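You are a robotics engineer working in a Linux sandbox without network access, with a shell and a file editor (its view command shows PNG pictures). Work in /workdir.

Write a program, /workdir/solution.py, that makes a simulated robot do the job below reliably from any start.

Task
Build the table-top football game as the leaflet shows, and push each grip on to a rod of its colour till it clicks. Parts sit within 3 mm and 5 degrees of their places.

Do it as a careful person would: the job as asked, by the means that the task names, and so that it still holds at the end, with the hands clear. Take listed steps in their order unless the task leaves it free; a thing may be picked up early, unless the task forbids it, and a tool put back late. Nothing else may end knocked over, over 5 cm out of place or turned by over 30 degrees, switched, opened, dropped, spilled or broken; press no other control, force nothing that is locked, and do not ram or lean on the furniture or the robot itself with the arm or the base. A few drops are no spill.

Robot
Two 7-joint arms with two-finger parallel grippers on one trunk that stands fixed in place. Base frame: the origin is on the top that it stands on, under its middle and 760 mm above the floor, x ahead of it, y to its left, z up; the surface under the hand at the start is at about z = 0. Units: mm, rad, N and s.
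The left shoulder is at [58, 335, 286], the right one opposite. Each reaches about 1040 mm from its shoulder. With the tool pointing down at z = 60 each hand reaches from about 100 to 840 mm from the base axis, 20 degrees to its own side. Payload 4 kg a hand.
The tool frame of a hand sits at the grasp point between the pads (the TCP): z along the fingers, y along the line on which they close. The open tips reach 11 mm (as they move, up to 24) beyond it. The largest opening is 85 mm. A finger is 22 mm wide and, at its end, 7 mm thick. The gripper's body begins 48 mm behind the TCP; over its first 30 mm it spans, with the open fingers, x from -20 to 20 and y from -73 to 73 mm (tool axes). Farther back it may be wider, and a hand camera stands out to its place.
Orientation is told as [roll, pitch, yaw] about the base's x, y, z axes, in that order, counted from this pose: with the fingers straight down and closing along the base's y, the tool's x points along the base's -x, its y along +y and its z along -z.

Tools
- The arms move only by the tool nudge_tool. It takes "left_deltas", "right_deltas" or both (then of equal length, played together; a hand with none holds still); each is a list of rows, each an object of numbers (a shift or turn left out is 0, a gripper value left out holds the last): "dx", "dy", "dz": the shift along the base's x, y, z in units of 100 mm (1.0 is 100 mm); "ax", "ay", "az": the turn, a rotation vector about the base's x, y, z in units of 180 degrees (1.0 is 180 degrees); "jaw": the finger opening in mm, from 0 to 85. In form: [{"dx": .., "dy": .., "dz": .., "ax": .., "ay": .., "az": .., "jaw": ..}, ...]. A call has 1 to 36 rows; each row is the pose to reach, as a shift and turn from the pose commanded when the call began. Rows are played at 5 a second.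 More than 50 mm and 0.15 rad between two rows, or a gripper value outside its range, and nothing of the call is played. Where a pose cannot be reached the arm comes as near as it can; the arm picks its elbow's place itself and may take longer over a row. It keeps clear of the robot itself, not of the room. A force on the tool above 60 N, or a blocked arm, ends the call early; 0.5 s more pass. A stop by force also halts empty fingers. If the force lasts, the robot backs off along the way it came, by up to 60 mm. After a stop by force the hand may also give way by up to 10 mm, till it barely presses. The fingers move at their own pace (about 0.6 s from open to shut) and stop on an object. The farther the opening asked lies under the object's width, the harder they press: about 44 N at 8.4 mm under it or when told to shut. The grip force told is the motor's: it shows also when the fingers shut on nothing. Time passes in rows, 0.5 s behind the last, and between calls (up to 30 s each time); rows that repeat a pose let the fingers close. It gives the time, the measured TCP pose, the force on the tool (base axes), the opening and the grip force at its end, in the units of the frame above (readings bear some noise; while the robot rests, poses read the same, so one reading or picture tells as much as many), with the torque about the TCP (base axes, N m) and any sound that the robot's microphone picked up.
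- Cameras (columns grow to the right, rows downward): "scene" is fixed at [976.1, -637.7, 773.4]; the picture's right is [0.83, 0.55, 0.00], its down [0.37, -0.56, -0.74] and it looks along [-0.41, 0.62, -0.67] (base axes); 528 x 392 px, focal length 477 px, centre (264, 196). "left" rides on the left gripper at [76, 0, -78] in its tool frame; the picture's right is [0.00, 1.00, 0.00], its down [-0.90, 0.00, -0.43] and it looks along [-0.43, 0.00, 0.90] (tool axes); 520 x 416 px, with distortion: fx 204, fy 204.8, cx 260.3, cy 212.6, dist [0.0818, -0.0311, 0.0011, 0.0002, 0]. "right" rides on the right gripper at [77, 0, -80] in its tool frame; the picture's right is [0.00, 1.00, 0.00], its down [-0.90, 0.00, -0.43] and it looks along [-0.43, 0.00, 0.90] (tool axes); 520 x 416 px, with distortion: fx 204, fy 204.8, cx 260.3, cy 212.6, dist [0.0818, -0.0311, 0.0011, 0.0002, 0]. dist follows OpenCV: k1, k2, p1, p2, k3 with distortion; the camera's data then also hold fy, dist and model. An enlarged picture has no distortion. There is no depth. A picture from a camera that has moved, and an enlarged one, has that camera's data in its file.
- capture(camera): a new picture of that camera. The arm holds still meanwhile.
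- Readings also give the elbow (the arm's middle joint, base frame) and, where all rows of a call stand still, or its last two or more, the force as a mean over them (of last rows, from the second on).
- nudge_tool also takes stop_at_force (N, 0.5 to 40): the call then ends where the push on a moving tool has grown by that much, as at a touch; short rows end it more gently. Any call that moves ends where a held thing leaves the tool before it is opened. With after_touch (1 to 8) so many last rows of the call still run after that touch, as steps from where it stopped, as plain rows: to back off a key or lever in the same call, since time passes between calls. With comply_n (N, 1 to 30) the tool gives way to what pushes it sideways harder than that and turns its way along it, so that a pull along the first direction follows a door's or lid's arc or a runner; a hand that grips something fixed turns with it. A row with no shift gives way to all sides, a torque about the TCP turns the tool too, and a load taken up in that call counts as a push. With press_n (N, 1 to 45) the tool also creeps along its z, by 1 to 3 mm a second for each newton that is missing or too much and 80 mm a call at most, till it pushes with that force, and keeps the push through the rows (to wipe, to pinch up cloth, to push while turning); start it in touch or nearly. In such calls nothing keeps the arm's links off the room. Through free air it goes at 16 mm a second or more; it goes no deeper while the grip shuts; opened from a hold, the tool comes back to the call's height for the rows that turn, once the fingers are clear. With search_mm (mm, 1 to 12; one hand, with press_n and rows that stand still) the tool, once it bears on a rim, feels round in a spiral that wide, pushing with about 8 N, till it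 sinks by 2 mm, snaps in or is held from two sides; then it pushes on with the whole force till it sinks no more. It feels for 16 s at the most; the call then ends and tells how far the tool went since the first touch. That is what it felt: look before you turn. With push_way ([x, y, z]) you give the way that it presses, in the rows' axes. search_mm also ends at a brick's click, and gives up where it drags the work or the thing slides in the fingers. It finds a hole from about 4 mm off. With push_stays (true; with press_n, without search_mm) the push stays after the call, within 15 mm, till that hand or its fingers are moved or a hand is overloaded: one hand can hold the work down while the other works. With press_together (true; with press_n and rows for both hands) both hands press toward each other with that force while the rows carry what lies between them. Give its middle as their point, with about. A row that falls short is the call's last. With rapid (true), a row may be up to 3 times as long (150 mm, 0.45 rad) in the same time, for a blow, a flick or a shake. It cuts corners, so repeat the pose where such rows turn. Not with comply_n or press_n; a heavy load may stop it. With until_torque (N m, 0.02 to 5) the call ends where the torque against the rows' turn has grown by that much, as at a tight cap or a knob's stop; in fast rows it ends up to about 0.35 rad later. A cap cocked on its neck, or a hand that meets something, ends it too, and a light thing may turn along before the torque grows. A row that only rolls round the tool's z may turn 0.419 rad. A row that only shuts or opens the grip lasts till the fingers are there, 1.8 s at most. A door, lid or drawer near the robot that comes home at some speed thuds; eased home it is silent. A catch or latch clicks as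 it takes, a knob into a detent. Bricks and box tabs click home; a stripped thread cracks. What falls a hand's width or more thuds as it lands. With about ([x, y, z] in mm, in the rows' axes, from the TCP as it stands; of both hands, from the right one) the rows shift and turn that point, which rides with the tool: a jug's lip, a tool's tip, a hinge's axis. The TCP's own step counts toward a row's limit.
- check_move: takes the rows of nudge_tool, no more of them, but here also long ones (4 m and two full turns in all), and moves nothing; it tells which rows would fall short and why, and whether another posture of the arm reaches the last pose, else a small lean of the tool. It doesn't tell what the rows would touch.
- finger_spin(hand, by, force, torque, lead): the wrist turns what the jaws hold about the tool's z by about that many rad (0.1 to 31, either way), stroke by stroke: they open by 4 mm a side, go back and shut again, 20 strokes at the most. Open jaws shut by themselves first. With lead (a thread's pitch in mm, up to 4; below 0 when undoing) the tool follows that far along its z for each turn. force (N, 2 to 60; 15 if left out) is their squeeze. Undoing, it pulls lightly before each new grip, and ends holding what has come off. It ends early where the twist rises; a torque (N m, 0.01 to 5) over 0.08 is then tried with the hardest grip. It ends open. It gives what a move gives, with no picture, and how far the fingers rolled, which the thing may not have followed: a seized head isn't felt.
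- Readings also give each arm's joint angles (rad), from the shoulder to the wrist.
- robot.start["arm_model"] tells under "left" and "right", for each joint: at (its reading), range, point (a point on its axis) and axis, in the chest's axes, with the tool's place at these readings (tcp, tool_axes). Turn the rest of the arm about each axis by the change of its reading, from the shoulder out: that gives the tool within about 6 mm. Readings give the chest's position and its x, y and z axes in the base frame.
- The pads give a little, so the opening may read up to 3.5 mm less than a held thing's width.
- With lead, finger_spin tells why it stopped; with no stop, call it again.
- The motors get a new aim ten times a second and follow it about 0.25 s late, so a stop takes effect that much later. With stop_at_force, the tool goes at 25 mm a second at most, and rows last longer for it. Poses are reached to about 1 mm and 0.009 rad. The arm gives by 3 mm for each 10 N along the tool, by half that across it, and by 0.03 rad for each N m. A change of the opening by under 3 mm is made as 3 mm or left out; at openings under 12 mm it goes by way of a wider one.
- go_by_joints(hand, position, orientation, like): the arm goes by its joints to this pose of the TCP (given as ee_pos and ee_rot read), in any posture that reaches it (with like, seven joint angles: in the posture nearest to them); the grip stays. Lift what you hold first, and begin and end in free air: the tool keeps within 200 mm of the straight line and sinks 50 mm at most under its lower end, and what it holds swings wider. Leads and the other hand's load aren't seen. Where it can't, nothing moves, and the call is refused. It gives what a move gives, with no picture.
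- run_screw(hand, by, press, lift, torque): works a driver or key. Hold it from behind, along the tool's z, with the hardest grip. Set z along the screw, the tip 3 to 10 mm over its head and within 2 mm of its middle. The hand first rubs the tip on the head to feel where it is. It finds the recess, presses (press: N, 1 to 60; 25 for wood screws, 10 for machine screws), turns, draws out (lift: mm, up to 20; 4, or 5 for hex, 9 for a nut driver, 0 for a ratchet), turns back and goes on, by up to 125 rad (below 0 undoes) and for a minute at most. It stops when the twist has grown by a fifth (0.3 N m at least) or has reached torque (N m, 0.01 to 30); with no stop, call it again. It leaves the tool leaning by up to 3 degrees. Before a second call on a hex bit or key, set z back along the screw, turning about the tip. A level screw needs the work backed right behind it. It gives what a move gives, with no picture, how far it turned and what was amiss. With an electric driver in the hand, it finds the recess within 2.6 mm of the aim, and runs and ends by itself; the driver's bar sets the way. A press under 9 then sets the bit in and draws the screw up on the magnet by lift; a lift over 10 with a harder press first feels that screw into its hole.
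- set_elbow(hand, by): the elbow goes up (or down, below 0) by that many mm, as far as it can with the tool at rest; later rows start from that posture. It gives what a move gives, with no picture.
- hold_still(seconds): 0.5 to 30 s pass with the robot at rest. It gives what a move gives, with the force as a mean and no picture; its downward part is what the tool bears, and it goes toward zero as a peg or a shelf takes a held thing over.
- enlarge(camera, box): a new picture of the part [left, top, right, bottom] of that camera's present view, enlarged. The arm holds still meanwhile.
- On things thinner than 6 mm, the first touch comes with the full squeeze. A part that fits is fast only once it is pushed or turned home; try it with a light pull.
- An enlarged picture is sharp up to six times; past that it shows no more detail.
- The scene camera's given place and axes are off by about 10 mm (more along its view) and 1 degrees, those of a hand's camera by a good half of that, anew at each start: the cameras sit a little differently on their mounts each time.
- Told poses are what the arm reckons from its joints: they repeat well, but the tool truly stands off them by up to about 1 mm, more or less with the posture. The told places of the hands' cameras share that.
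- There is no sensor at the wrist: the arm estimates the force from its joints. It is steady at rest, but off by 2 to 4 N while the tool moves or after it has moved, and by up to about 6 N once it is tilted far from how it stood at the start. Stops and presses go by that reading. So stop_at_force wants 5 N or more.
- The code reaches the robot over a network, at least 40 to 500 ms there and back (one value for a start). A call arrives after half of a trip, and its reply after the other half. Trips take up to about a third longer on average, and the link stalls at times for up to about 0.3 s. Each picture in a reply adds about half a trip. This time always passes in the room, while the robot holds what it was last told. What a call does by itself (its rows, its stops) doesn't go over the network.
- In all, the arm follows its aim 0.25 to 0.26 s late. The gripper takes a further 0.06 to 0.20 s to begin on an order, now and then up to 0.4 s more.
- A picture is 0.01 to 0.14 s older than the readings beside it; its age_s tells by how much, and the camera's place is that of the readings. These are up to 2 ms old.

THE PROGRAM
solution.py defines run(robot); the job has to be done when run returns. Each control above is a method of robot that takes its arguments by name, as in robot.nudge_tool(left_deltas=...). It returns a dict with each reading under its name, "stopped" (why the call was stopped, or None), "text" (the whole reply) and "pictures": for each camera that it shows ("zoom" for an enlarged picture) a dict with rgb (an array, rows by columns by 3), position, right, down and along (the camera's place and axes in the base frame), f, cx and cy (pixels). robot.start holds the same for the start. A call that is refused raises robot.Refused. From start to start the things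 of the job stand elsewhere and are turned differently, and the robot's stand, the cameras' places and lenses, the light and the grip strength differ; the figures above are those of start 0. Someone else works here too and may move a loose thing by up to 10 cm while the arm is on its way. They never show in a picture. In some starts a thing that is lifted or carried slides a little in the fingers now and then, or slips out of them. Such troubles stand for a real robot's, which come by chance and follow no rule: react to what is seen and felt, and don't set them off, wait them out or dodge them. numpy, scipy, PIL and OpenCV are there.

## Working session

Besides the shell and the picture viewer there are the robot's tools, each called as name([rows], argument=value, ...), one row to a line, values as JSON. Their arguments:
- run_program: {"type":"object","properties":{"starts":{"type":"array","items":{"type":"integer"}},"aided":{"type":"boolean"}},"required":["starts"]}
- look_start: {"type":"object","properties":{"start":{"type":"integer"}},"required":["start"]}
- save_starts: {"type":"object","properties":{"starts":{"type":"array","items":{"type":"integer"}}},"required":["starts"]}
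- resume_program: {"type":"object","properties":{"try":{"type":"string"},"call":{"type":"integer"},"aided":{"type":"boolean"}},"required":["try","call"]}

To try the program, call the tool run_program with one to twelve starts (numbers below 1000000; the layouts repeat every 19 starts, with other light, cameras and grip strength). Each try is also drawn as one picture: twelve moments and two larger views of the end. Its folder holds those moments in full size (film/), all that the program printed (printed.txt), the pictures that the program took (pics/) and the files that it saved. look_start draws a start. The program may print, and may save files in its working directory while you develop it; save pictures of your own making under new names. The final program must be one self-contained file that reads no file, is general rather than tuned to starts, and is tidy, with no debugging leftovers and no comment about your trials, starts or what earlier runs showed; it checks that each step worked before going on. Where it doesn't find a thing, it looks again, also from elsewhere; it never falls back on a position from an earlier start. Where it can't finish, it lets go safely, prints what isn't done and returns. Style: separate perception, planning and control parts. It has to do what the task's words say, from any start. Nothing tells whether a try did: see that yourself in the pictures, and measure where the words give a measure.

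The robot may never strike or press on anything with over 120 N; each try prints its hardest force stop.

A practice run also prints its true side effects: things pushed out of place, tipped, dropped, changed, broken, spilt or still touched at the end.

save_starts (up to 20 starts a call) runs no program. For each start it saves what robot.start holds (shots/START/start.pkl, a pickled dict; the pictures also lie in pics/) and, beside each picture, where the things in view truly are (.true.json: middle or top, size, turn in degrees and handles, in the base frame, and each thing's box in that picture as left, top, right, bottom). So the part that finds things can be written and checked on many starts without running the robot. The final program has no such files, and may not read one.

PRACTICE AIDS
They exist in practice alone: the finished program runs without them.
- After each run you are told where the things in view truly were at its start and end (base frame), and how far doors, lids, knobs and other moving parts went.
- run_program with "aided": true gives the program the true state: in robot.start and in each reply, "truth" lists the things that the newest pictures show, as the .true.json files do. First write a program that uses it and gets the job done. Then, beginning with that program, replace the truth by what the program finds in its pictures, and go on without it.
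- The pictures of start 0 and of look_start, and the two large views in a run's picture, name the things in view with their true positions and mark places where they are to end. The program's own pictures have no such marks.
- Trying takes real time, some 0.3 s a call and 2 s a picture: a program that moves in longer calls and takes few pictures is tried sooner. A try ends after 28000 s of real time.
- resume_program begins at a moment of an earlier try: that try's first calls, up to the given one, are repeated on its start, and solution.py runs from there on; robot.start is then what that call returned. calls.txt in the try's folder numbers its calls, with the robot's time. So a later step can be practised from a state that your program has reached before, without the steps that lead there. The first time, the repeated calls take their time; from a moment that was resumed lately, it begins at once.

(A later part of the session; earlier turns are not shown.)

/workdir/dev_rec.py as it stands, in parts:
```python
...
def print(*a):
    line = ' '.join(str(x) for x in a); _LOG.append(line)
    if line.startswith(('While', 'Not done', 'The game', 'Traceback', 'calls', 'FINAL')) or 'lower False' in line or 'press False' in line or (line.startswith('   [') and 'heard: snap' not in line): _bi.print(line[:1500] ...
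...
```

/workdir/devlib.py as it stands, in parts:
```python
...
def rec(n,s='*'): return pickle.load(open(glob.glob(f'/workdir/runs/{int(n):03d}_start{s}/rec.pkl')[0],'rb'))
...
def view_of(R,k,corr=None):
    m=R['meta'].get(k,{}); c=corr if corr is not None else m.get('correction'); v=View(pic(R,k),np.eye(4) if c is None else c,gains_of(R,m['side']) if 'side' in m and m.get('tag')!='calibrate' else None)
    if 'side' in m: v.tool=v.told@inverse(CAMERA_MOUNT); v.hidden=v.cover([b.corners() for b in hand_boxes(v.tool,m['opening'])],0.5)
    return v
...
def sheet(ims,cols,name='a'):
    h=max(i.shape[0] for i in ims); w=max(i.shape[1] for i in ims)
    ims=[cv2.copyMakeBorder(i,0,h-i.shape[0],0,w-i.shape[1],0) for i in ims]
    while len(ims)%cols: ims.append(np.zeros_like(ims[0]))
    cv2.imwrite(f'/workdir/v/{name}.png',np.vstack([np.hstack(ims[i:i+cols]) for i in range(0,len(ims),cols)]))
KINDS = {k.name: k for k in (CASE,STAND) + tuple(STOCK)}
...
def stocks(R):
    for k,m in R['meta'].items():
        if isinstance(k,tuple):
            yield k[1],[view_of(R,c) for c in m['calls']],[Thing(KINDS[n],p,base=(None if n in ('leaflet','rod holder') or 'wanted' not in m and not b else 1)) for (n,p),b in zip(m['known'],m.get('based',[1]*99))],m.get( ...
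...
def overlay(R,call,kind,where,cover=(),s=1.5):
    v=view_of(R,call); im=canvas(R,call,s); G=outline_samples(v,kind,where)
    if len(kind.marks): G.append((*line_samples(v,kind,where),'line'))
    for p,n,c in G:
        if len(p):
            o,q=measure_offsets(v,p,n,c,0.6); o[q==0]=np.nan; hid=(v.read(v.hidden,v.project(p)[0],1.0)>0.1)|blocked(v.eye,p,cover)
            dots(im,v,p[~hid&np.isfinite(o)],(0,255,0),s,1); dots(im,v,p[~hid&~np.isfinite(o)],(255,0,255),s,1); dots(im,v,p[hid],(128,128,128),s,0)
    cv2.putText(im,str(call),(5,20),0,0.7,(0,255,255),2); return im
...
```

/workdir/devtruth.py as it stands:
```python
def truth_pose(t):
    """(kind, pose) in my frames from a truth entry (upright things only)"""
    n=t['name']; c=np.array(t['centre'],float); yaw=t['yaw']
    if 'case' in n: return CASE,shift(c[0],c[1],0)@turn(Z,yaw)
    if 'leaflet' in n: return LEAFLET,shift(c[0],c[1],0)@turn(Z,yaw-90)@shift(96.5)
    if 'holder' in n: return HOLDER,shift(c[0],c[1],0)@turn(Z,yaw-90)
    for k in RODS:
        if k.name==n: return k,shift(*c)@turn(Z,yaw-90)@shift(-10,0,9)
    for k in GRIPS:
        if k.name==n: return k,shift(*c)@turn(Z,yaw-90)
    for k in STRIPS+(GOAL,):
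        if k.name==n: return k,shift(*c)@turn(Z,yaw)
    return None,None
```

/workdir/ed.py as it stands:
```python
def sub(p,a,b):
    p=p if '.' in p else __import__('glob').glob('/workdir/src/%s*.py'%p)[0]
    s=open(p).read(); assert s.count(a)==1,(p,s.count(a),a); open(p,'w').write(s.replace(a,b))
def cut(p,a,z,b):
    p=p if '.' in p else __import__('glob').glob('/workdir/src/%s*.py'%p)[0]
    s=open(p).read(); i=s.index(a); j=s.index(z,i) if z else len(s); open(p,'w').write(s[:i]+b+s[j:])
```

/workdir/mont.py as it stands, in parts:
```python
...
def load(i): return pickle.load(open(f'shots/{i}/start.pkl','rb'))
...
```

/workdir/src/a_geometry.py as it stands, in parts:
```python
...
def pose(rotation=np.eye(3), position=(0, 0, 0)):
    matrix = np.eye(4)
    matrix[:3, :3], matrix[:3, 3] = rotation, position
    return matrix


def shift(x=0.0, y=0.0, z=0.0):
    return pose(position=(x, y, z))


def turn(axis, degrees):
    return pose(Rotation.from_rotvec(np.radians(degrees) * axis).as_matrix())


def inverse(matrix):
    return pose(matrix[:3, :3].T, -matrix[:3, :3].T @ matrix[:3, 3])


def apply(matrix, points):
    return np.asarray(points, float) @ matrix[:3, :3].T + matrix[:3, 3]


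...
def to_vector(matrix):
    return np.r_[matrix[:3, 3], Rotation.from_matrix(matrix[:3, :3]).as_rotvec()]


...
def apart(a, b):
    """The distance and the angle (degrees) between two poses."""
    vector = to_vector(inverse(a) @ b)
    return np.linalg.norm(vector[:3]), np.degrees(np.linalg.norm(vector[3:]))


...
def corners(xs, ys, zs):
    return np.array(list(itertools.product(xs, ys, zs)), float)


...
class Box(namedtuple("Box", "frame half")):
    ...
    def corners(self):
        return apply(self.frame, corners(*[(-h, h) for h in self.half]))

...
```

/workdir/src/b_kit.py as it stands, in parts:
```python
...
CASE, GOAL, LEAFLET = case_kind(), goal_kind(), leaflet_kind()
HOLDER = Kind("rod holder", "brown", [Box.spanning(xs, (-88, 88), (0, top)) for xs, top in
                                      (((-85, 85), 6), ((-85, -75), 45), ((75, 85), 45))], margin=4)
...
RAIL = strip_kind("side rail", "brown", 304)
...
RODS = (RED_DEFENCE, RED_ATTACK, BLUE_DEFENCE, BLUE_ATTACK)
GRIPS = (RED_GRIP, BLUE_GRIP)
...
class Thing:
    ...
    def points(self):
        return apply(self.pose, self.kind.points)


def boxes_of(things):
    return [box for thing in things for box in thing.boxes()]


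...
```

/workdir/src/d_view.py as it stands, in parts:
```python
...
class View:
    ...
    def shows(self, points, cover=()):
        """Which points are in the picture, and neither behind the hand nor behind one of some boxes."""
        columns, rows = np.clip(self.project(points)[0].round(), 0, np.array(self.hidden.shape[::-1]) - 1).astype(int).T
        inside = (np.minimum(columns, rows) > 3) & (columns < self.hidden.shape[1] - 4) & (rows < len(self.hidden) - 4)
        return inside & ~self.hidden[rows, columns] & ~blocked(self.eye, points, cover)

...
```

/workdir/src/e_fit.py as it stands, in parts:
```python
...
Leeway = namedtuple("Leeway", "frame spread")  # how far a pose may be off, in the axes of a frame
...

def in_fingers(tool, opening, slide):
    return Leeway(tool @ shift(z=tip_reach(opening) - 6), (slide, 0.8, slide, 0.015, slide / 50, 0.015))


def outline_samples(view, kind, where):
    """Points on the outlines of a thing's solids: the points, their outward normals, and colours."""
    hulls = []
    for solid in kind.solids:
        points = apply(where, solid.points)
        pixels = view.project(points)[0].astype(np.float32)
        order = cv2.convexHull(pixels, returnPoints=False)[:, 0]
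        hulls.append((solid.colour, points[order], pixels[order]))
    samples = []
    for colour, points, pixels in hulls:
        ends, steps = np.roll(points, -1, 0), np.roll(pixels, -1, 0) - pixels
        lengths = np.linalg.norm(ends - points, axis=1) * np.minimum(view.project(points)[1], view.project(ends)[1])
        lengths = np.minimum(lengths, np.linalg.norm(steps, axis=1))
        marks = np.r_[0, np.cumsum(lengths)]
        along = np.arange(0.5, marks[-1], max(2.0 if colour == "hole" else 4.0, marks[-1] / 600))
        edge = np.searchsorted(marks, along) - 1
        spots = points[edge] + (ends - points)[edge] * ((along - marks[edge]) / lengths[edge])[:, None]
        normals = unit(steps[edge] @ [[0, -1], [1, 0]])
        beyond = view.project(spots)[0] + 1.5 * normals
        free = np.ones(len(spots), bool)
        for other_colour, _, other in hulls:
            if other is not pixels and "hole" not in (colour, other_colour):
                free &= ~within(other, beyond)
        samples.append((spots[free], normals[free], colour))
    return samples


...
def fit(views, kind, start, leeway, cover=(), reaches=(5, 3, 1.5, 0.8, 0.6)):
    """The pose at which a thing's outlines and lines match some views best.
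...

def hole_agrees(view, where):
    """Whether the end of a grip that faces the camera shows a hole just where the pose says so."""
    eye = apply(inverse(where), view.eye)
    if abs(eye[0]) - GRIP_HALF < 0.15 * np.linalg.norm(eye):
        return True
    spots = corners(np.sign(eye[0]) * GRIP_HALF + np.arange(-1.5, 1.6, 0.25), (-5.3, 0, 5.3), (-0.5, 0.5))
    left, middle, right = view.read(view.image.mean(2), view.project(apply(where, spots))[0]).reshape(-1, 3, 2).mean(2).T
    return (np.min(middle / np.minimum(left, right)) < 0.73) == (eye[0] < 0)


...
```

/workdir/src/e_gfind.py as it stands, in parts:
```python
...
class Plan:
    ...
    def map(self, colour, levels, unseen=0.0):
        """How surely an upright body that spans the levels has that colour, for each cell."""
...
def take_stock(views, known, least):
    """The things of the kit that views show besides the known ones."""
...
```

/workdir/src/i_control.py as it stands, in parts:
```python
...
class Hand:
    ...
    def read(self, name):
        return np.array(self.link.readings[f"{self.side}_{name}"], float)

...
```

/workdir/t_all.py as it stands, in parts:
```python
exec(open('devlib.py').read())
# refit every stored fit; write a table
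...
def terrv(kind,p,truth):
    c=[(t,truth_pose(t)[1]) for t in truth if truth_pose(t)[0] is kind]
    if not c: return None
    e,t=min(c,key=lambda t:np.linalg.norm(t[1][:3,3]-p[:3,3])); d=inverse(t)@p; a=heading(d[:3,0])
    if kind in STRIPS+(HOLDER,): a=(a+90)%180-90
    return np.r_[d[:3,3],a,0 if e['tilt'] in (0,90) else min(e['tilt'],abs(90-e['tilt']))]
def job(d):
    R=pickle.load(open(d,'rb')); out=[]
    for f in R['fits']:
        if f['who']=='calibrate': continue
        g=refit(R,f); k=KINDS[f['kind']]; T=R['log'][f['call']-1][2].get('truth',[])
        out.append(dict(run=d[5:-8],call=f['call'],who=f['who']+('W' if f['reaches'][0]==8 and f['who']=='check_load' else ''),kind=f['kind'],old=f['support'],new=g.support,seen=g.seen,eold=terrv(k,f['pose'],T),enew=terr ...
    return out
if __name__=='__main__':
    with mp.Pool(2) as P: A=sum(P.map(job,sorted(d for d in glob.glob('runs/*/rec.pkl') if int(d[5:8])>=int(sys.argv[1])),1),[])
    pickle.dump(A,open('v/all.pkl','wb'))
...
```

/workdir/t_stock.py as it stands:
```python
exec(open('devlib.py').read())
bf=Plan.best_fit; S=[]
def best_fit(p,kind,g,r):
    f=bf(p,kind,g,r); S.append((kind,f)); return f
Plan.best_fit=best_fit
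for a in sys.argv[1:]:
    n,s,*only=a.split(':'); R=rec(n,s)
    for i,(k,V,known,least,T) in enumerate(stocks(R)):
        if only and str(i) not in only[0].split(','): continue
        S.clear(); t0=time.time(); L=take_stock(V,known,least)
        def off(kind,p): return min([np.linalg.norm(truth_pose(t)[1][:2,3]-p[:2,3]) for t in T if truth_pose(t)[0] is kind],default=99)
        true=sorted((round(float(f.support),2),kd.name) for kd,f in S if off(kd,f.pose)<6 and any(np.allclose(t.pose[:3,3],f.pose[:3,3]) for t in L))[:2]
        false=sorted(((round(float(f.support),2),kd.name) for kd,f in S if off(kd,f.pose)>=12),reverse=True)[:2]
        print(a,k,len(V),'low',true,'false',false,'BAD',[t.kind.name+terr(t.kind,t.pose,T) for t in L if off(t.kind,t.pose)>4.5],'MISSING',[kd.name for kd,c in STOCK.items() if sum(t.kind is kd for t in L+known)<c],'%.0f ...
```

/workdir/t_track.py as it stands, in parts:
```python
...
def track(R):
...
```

View /workdir/v/a.png

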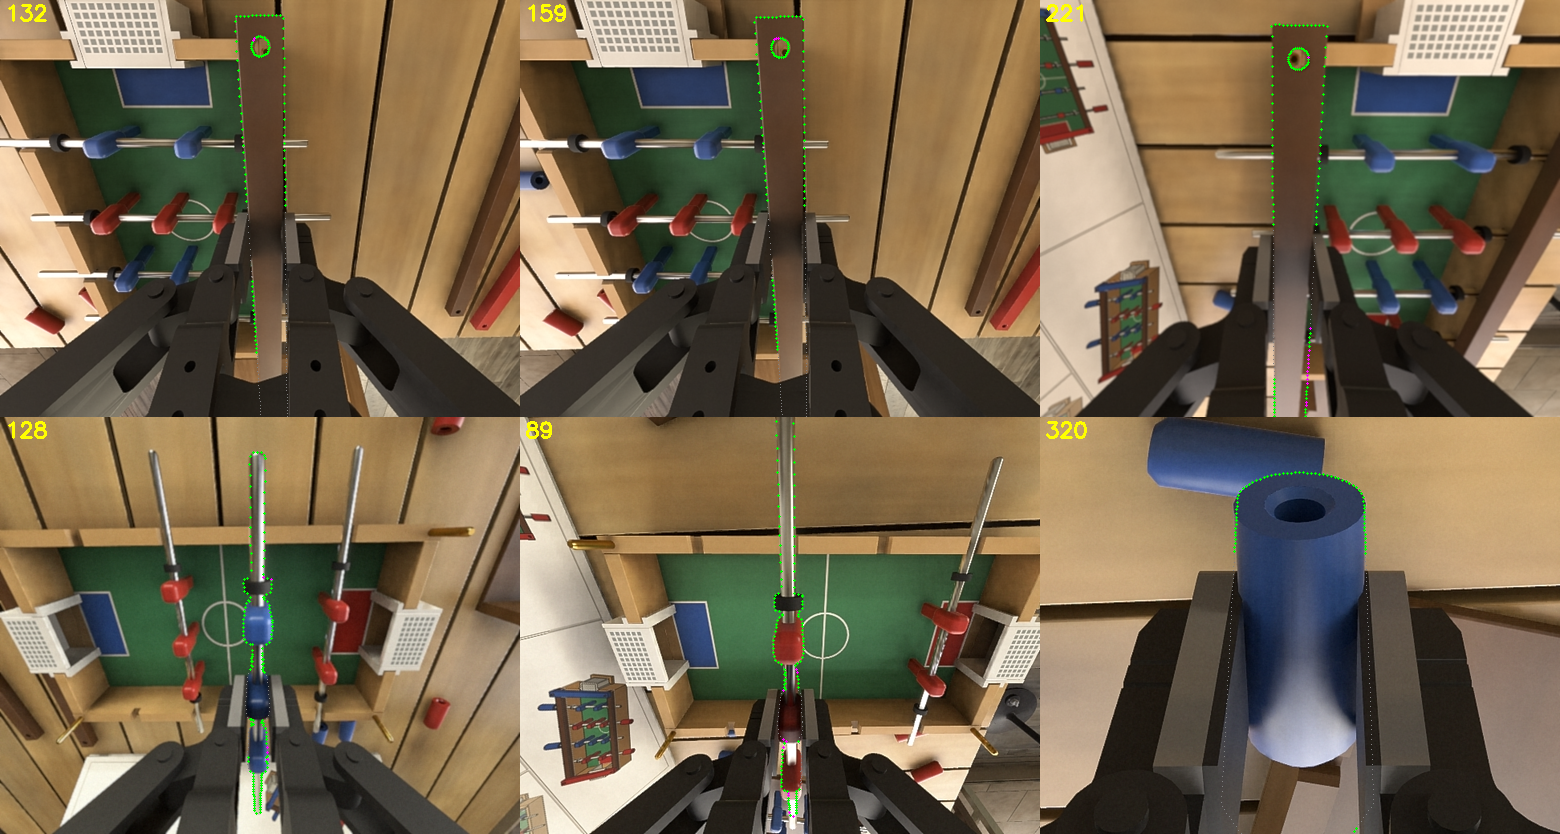

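```bash
cd /workdir && python3 - <<'E'
from ed import *
cut('e_fit','def in_fingers(','def outline_samples','''def in_fingers(pads):
    return Leeway(pads, (1.5, 0.4, 1.5, 0.01, 0.015, 0.01))


''')
sub('e_fit','def hole_agrees','''def fit_in_fingers(view, kind, start, pads):
    """The pose of a thing that may have slid or tipped between the pads: the one that is borne out best for the least change."""
    def attempt(slide, reaches):
        guess = pads @ shift(slide[0], 0, slide[1]) @ turn(Y, slide[2]) @ inverse(pads) @ start
        found = fit([view], kind, guess, in_fingers(pads), (), reaches)
        x, _, z, _, tip, _ = to_vector(inverse(pads) @ found.pose @ inverse(start) @ pads)
        return found.support - 0.012 * np.linalg.norm([x, max(z, -3 * z), np.degrees(tip)]), (x, z, np.degrees(tip)), found

    tries = [attempt((0, 0, 0), (0.8, 0.6, 0.5))] + [attempt((0, down, 0), (2, 1, 0.6, 0.5)) for down in (0, 3, 6, 10)]
    if max(merit for merit, _, _ in tries) < 0.6:
        tries += [attempt(slide, (4, 2, 1, 0.6, 0.5)) for slide in itertools.product((0, -6, 6), (0, 7), (0, -5, 5))]
    _, slide, _ = max(tries, key=lambda entry: entry[0])
    tries += [attempt(slide, (1, 0.6, 0.5))]
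    return max(tries, key=lambda entry: entry[0])[2]


def hole_agrees''')
E
cat > t_load.py <<'E'
exec(open('devlib.py').read())
exec(open('t_all.py').read().split('def job')[0].split('\n',2)[2])
def job(d):
    R=pickle.load(open(d,'rb')); out=[]; rng=np.random.default_rng(int(d[5:8])*100+int(d[14:-8]))
    seen=set()
    for f in R['fits']:
        if f['who'] not in('check_load','fit_in_fingers','attempt') or f['call'] in seen: continue
        seen.add(f['call']); k=KINDS[f['kind']]
        if k in GRIPS and rng.random()<0.5: continue
        v=view_of(R,f['call']); pads=f['leeway'][0]; T=R['log'][f['call']-1][2].get('truth',[])
        t0=time.process_time(); g=fit_in_fingers(v,k,f['start'],pads); e=terrv(k,g.pose,T); t0=time.process_time()-t0
        row=dict(run=d[6:-8].replace('_start',':'),call=f['call'],kind=k.name,s=g.support,e=e,d=to_vector(inverse(pads)@g.pose@inverse(f['start'])@pads)*[1,1,1,57.3,57.3,57.3],t=t0,tests=[])
        if e is not None and np.abs(e[:3]).max()<3 and len(sys.argv)>2:
            for mode in ('down','any'):
                sl=(rng.normal(0,1),rng.uniform(2,9),rng.normal(0,1)) if mode=='down' else (rng.uniform(-9,9),rng.uniform(0,8),rng.uniform(-7,7))
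                st=pads@inverse(shift(sl[0],0,sl[1])@turn(Y,sl[2]))@inverse(pads)@g.pose
                h=fit_in_fingers(v,k,st,pads); D=inverse(g.pose)@h.pose
                pts=np.array([[-20,0,0.]]) if k in GRIPS else k.hull.corners(); dd=apply(D,pts)-pts
                miss=np.abs(dd[:,1:]).max() if k in GRIPS else np.abs(dd[:,1:2]).max() if k in RODS else np.linalg.norm(dd[:,:2],axis=1).max()
                row['tests'].append((mode,np.round(sl,1),h.support,miss,to_vector(D)*[1,1,1,57.3,57.3,57.3]))
        out.append(row)
    return out
if __name__=='__main__':
    with mp.Pool(2) as P: A=sum(P.map(job,sorted(d for d in glob.glob('runs/*/rec.pkl') if int(d[5:8])>=int(sys.argv[1])),1),[])
    pickle.dump(A,open('v/load.pkl','wb'))
    grp=lambda k:'rod' if 'rod' in k else 'grip' if 'grip' in k else 'bar' if 'bar' in k else k
    for key in sorted({grp(a['kind']) for a in A}):
        L=[a for a in A if grp(a['kind'])==key]; print('==',key,len(L),'t %.1f'%np.mean([a['t'] for a in L]),'support',np.percentile([a['s'] for a in L],[0,5,50]),'|d| 90%',np.percentile([np.abs(a['d']) for a in L],90,axis=0))
        for a in L:
            if a['e'] is not None and np.abs(a['e'][:3]).max()>3 or np.abs(a['d']).max()>2.5 or a['s']<0.5: print('   ',a['run'],a['call'],'s%.2f'%a['s'],'d',a['d'].round(1),'e',None if a['e'] is None else a['e'].round(1))
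        for mode in ('down','any'):
            X_=[(t,a) for a in L for t in a['tests'] if t[0]==mode]
            if X_:
                wrong=[(t,a) for t,a in X_ if t[2]>=0.5 and (t[3]>1.3 or abs(t[4][2])>4 or abs(t[4][4])>3)]
                print('  ',mode,len(X_),'rejected',sum(t[2]<0.5 for t,a in X_),'wrong',len(wrong))
                for t,a in wrong[:3]: print('        ',a['run'],a['call'],t[1],'s%.2f miss %.1f'%(t[2],t[3]),t[4].round(1))
E
time OMP_NUM_THREADS=1 python3 t_load.py 20 x
```

```text
== bar 29 t 0.3 support [0.67 0.72 0.83] |d| 90% [1.04 0.44 2.53 0.08 0.77 0.29]
    21:12 236 s0.89 d [-0.   0.3  3.7 -0.   0.  -0.1] e [-1.4  1.1 -3.3 -0.1  1. ]
    21:15 218 s0.97 d [ 0.2  0.   3.4  0.1 -0.1 -0.1] e [-1.5 -0.8 -1.9 -0.3  0. ]
    21:15 240 s0.76 d [-0.  -0.1 -1.5 -0.   2.8  0. ] e [ 1.5 -0.6  1.2 -0.4  5. ]
    21:15 257 s0.67 d [-2.5  0.  -1.9 -0.   0.2 -0.1] e [-0.2  1.7 -6.  -0.1  0. ]
    21:8 310 s0.73 d [ 1.2 -0.6  3.2  0.  -0.5  0.1] e [ 0.1 -1.5 -3.5  0.5  0. ]
   down 26 rejected 0 wrong 2
         20:8 301 [-0.1  8.3  0. ] s0.81 miss 0.8 [ 0.3  0.3  4.1 -0.1 -1.2  0.2]
         21:5 204 [-0.7  7.4  0.9] s0.72 miss 1.1 [ 0.5  0.4  4.3 -0.  -1.7  0.3]
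   any 26 rejected 0 wrong 3
         20:8 301 [-3.2  7.2  5. ] s0.83 miss 1.5 [ 0.1  0.5  5.7 -0.2 -4.7  0.5]
         21:15 233 [-2.8  6.2  6.1] s0.69 miss 1.4 [ 0.4 -0.2  4.5  0.1  4.9  0.3]
         21:5 204 [1.1 3.1 5.6] s0.86 miss 1.7 [-0.2  0.4  3.6 -0.  -5.   0.5]
== goal 30 t 0.7 support [0.51 0.59 0.76] |d| 90% [0.58 0.55 0.85 0.27 2.9  0.31]
    21:4 140 s0.85 d [-0.2 -0.3  0.1 -0.1  3.6 -0. ] e [-0.6 -0.7 -0.4 -0.5  3. ]
    21:4 256 s0.92 d [-0.1 -0.3 -0.2 -0.2  4.6  0. ] e [ 0.7 -1.5 -0.2  0.3  4. ]
    21:8 111 s0.64 d [-0.1  0.   0.8  0.1  2.9  0.1] e [ 0.3 -2.4  0.6  0.4  2. ]
    21:8 113 s0.65 d [-0.1  0.   0.9  0.1  2.9  0.1] e [ 0.9 -2.6  0.   0.1  3. ]
   down 30 rejected 0 wrong 0
   any 30 rejected 0 wrong 2
         21:4 197 [7.3 6.4 4.5] s0.75 miss 9.0 [-6.5  0.   0.3 -0.   6.5 -0.1]
         21:4 256 [3.5 1.9 5.4] s0.71 miss 7.3 [-5.7  0.1  0.3  0.1  4.4 -0.1]
== grip 46 t 0.1 support [0.57 0.77 0.9 ] |d| 90% [0.7  0.16 0.72 0.05 0.55 0.21]
    21:8 379 s0.89 d [ 0.  0. -0. -0.  0. -0.] e [-3.  -0.1 -0.1  0.1  0. ]
   down 45 rejected 0 wrong 2
         20:1 254 [-0.6  8.2 -1.3] s0.94 miss 1.5 [-0.6 -0.   1.   0.   1.5  0. ]
         21:5 485 [-1.6  5.9 -0.9] s0.88 miss 1.4 [-0.6  0.   0.9 -0.   1.3 -0.1]
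   any 45 rejected 0 wrong 25
         20:1 254 [ 4.3  2.5 -5.4] s0.94 miss 3.5 [-1.2 -0.   2.1 -0.   3.8  0. ]
         20:1 339 [7.4 6.3 3.6] s0.90 miss 1.6 [ 0.7  0.  -1.  -0.  -1.8 -0. ]
         20:12 275 [4.  7.6 3.2] s0.57 miss 2.7 [ 0.9  0.2 -1.5 -0.  -3.5 -0.3]
== rod 45 t 0.3 support [0.64 0.66 0.73] |d| 90% [0.82 0.38 0.89 0.25 0.38 0.24]
    21:11 128 s0.72 d [-0.1 -0.2  6.1  0.1  0.5  0.2] e [ 0.5 -1.8 -0.5 -0.5  1. ]
    21:13 144 s0.80 d [ 1.2  0.   3.1 -0.1  0.1 -0. ] e [-0.4 -1.   0.1  0.5  0. ]
    21:13 149 s0.81 d [ 0.2 -0.1  2.8 -0.2 -0.   0. ] e [-1.3 -0.7 -0.6 -0.4  0. ]
   down 45 rejected 0 wrong 4
         20:12 84 [-0.5  3.1 -2.2] s0.67 miss 0.4 [ 0.4  0.1  4.2 -0.2  3.1 -0.1]
         21:11 100 [-0.3  8.5  1. ] s0.66 miss 0.3 [ 1.9 -0.1  9.8  0.   6.4  0.1]
         21:13 149 [ 2.2  5.5 -1.9] s0.75 miss 0.2 [-0.6 -0.   4.4  0.1 -3.5 -0.1]
   any 45 rejected 1 wrong 7
         20:1 81 [-4.7  3.8  3.3] s0.69 miss 0.2 [ 0.5  0.1  4.2  0.1  3.  -0. ]
         20:12 127 [2.6 4.6 6.8] s0.62 miss 0.5 [-0.3 -0.1  7.4  0.3 -6.8 -0.2]
         20:6 93 [1.6 7.4 3.1] s0.70 miss 0.3 [ 0.5 -0.1  5.8  0.   3.8  0.1]
== side rail 27 t 0.4 support [0.21 0.22 0.68] |d| 90% [1.09 0.4  1.5  0.06 4.06 0.21]
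    21:12 159 s0.24 d [-0.   0.2  0.4 -0.  -0.  -0.1] e [-66.   -0.9  -0.7   0.    1. ]
    21:12 166 s0.21 d [-0.1  0.  -0.6 -0.   5.8  0. ] e [-65.9  -0.8  -7.1   0.1   7. ]
    21:12 168 s0.21 d [0.  0.2 0.2 0.  5.7 0.1] e [-66.1  -0.6  -7.5   0.3   7. ]
    21:12 171 s0.33 d [ 5.6  0.2  1.5 -0.1  6.4  0. ] e [-58.8  -0.5 -10.3   0.2   7. ]
    21:15 203 s0.38 d [-2.6 -0.1  4.6  0.   3.   0.1] e [-51.3   1.   -1.5  -0.5   3. ]
   down 22 rejected 0 wrong 2
         21:16 175 [-0.5  6.9  0.2] s0.64 miss 0.9 [-0.3 -0.4  4.8  0.1  1.2  0.1]
         21:5 159 [ 1.8  8.2 -0.2] s0.70 miss 3.4 [-0.2  1.5 12.  -0.4 -4.8  0.6]
   any 22 rejected 0 wrong 8
         20:12 142 [-5.7  2.1 -0.6] s0.66 miss 2.0 [ 0.2  0.7  5.5 -0.1  3.  -0.4]
         20:6 138 [7.1 3.9 5.5] s0.72 miss 2.1 [-0.5 -0.6  8.8  0.1 -4.5 -0.3]
         21:12 205 [-2.1  1.6 -2.2] s0.65 miss 1.4 [ 0.   0.6  4.1 -0.1  2.1 -0.3]
real	2m20.342s
user	4m11.212s
sys	0m0.654s
```

```bash
cd /workdir && export OMP_NUM_THREADS=1; sed -i 's/L=take_stock(V,known,least)/L=take_stock(V,known,0.3)/' t_stock.py; (python3 t_stock.py 21:11:0,1 21:12:0,1 21:13:0 21:15:0,1 21:16:0,1 19:2:0 > v/o1.txt &  python3 t_stock.py 21:4:0 21:5:0,1,2 21:8:0,1,2 20:1:0 20:6:0 19:3:0 18:0:0 > v/o2.txt; wait); cat v/o1.txt v/o2.txt | cut -c1-260
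```

```text
21:11:0,1 43 7 low [(0.62, 'blue defence rod'), (0.62, 'red defence rod')] false [(0.22, 'red defence rod'), (0.15, 'red defence rod')] BAD [] MISSING [] 14s
21:12:0,1 43 7 low [(0.7, 'red attack rod'), (0.73, 'side rail')] false [(0.22, 'red defence rod'), (0.14, 'red defence rod')] BAD [] MISSING [] 14s
21:12:0,1 195 7 low [(0.61, 'leaflet'), (0.75, 'side rail')] false [] BAD [] MISSING [] 8s
21:13:0 42 7 low [(0.41, 'red attack rod'), (0.61, 'red defence rod')] false [(0.26, 'red defence rod'), (0.22, 'red defence rod')] BAD [] MISSING [] 14s
21:15:0,1 44 7 low [(0.68, 'red attack rod'), (0.7, 'goal')] false [] BAD ['red grip(-0.9 4.9 -0.1|179.4)'] MISSING [] 13s
21:15:0,1 193 7 low [(0.48, 'rod holder'), (0.55, 'leaflet')] false [(0.66, 'side rail')] BAD ['side rail(-50.4 -1.6 -0.3|0.3)'] MISSING [] 10s
21:16:0,1 42 7 low [(0.66, 'blue attack rod'), (0.67, 'red defence rod')] false [(0.4, 'red defence rod'), (0.22, 'goal')] BAD [] MISSING [] 15s
21:16:0,1 224 7 low [(0.7, 'rod holder'), (0.79, 'red grip')] false [] BAD [] MISSING [] 6s
19:2:0 39 7 low [(0.64, 'red attack rod'), (0.66, 'blue defence rod')] false [(0.21, 'red defence rod'), (0.12, 'red defence rod')] BAD [] MISSING [] 15s
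21:4:0 44 7 low [(0.64, 'red defence rod'), (0.72, 'blue attack rod')] false [(0.34, 'goal'), (0.34, 'goal')] BAD [] MISSING [] 16s
21:5:0,1,2 43 7 low [(0.65, 'red defence rod'), (0.68, 'red attack rod')] false [(0.31, 'red defence rod')] BAD ['leaflet(0.7 4.6 -1.0|-0.1)'] MISSING [] 14s
21:5:0,1,2 357 7 low [(0.78, 'blue grip'), (0.78, 'rod holder')] false [] BAD [] MISSING [] 5s
21:5:0,1,2 435 7 low [(0.75, 'rod holder'), (0.79, 'blue grip')] false [] BAD [] MISSING [] 5s
21:8:0,1,2 43 7 low [(0.51, 'side rail'), (0.65, 'blue attack rod')] false [(0.0, 'goal')] BAD [] MISSING ['goal'] 13s
21:8:0,1,2 71 7 low [(0.51, 'red attack rod'), (0.53, 'red defence rod')] false [(0.25, 'red defence rod'), (0.22, 'red defence rod')] BAD [] MISSING [] 15s
21:8:0,1,2 137 7 low [(0.47, 'red attack rod'), (0.54, 'red defence rod')] false [(0.34, 'red defence rod'), (0.26, 'red defence rod')] BAD [] MISSING [] 15s
20:1:0 39 7 low [(0.66, 'blue attack rod'), (0.67, 'blue defence rod')] false [(0.33, 'goal'), (0.32, 'goal')] BAD [] MISSING [] 14s
20:6:0 39 7 low [(0.61, 'red attack rod'), (0.65, 'red defence rod')] false [(0.21, 'goal'), (0.16, 'red defence rod')] BAD [] MISSING [] 16s
19:3:0 39 7 low [(0.58, 'blue defence rod'), (0.68, 'blue attack rod')] false [(0.2, 'goal')] BAD [] MISSING [] 16s
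18:0:0 39 7 low [(0.63, 'red attack rod'), (0.63, 'red defence rod')] false [(0.21, 'goal'), (0.19, 'red defence rod')] BAD [] MISSING [] 11s
```

```bash
cd /workdir && export OMP_NUM_THREADS=1; python3 - <<'E'
exec(open('devlib.py').read())
R=rec(21,15); k,V,known,least,T=list(stocks(R))[1]
L=take_stock(V,known,0.3); r=[t for t in L if t.kind is RAIL][0]; calls=R['meta']['stock',k]['calls']
ims=[overlay(R,c,RAIL,r.pose,boxes_of(known),1) for c,v in zip(calls,V) if v.shows(r.points()).sum()>1][:4]
R=rec(21,8); k,V,known,least,T=list(stocks(R))[0]; calls=R['meta']['stock',k]['calls']
L=take_stock(V,known,0.3); G=[truth_pose(t)[1] for t in T if t['name']=='goal']; g=max(G,key=lambda p:min(apart(p,t.pose)[0] for t in L if t.kind is GOAL))
print(g[:3,3]); ims+=[overlay(R,c,GOAL,g,boxes_of(known),1) for c,v in zip(calls,V) if v.shows(g[None,:3,3]).any()][:2]
sheet(ims,3)
E
```

```text
[332. 324.  21.]
```

View /workdir/v/a.png

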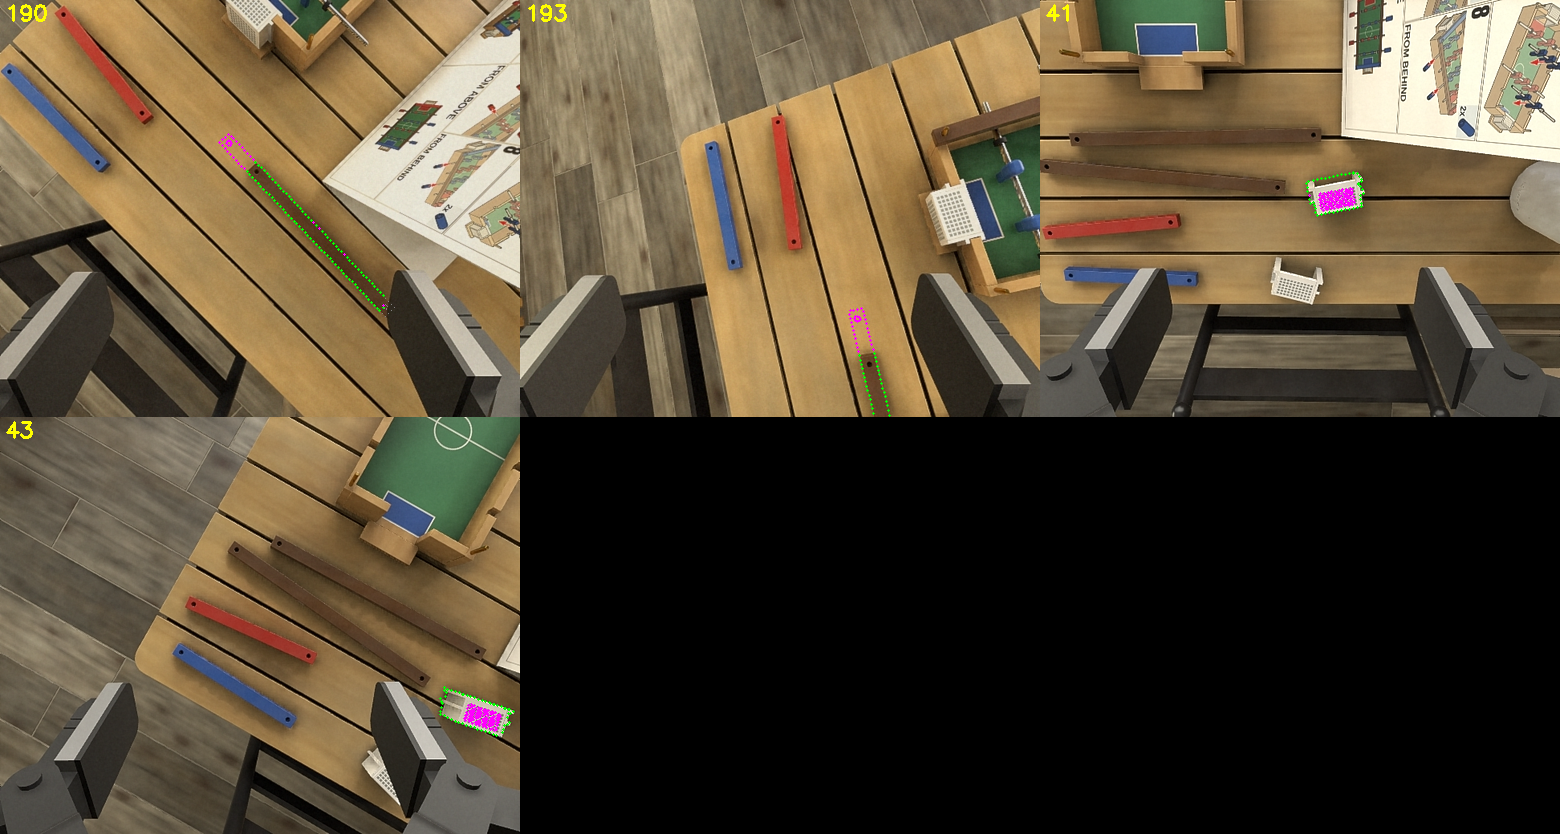

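```bash
cd /workdir && export OMP_NUM_THREADS=1; cat > t_over.py <<'E'
exec(open('t_track.py').read().split("if __name__")[0])
import collections
S=collections.defaultdict(lambda:np.zeros(4))
for d in sorted(glob.glob('runs/*/rec.pkl')):
    if int(d[5:8])<int(sys.argv[1]): continue
    R=pickle.load(open(d,'rb')); prev={}; case=None; held={}
    for k,n,s,c,m,dd,r in track(R):
        for t in r.get('truth',[]):
            if 'case' in t['name']: case=truth_pose(t)[1]
        kw=R['log'][k-1][1]; rows=kw.get(s+'_deltas',[]); w=r[s+'_width']
        if len(rows)==1 and 'jaw' in rows[0]:
            held[s]=None
            if w>rows[0]['jaw']+2 and w>9: held[s]=min((t for t in r['truth'] if truth_pose(t)[0] not in (CASE,HOLDER,LEAFLET)),key=lambda t:np.linalg.norm(np.array(t['centre'])-m[:3,3]))['name']
        elif held.get(s) and rows and s in prev and 'left_deltas' in kw and 'right_deltas' in kw: pass
        elif held.get(s) and rows and s in prev:
            P=prev[s][:3,3]+100*np.array([[w_['dx'],w_['dy'],w_['dz']] for w_ in rows]); L=apply(inverse(case),P); over=(np.abs(L[:,0])<165)&(np.abs(L[:,1])<100)
            key=held[s].split()[-1]; S[key]+=[len(P),over.sum(),P[:,2].sum(),0]
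        prev[s]=c
for k,v in S.items(): print(k,int(v[0]),'over %.2f'%(v[1]/v[0]),'mean z %.0f'%(v[2]/v[0]))
E
python3 t_over.py 20
```

```text
goal 1551 over 0.29 mean z 113
rod 1534 over 0.57 mean z 122
bar 1324 over 0.49 mean z 123
rail 991 over 0.53 mean z 132
grip 1847 over 0.12 mean z 105
```

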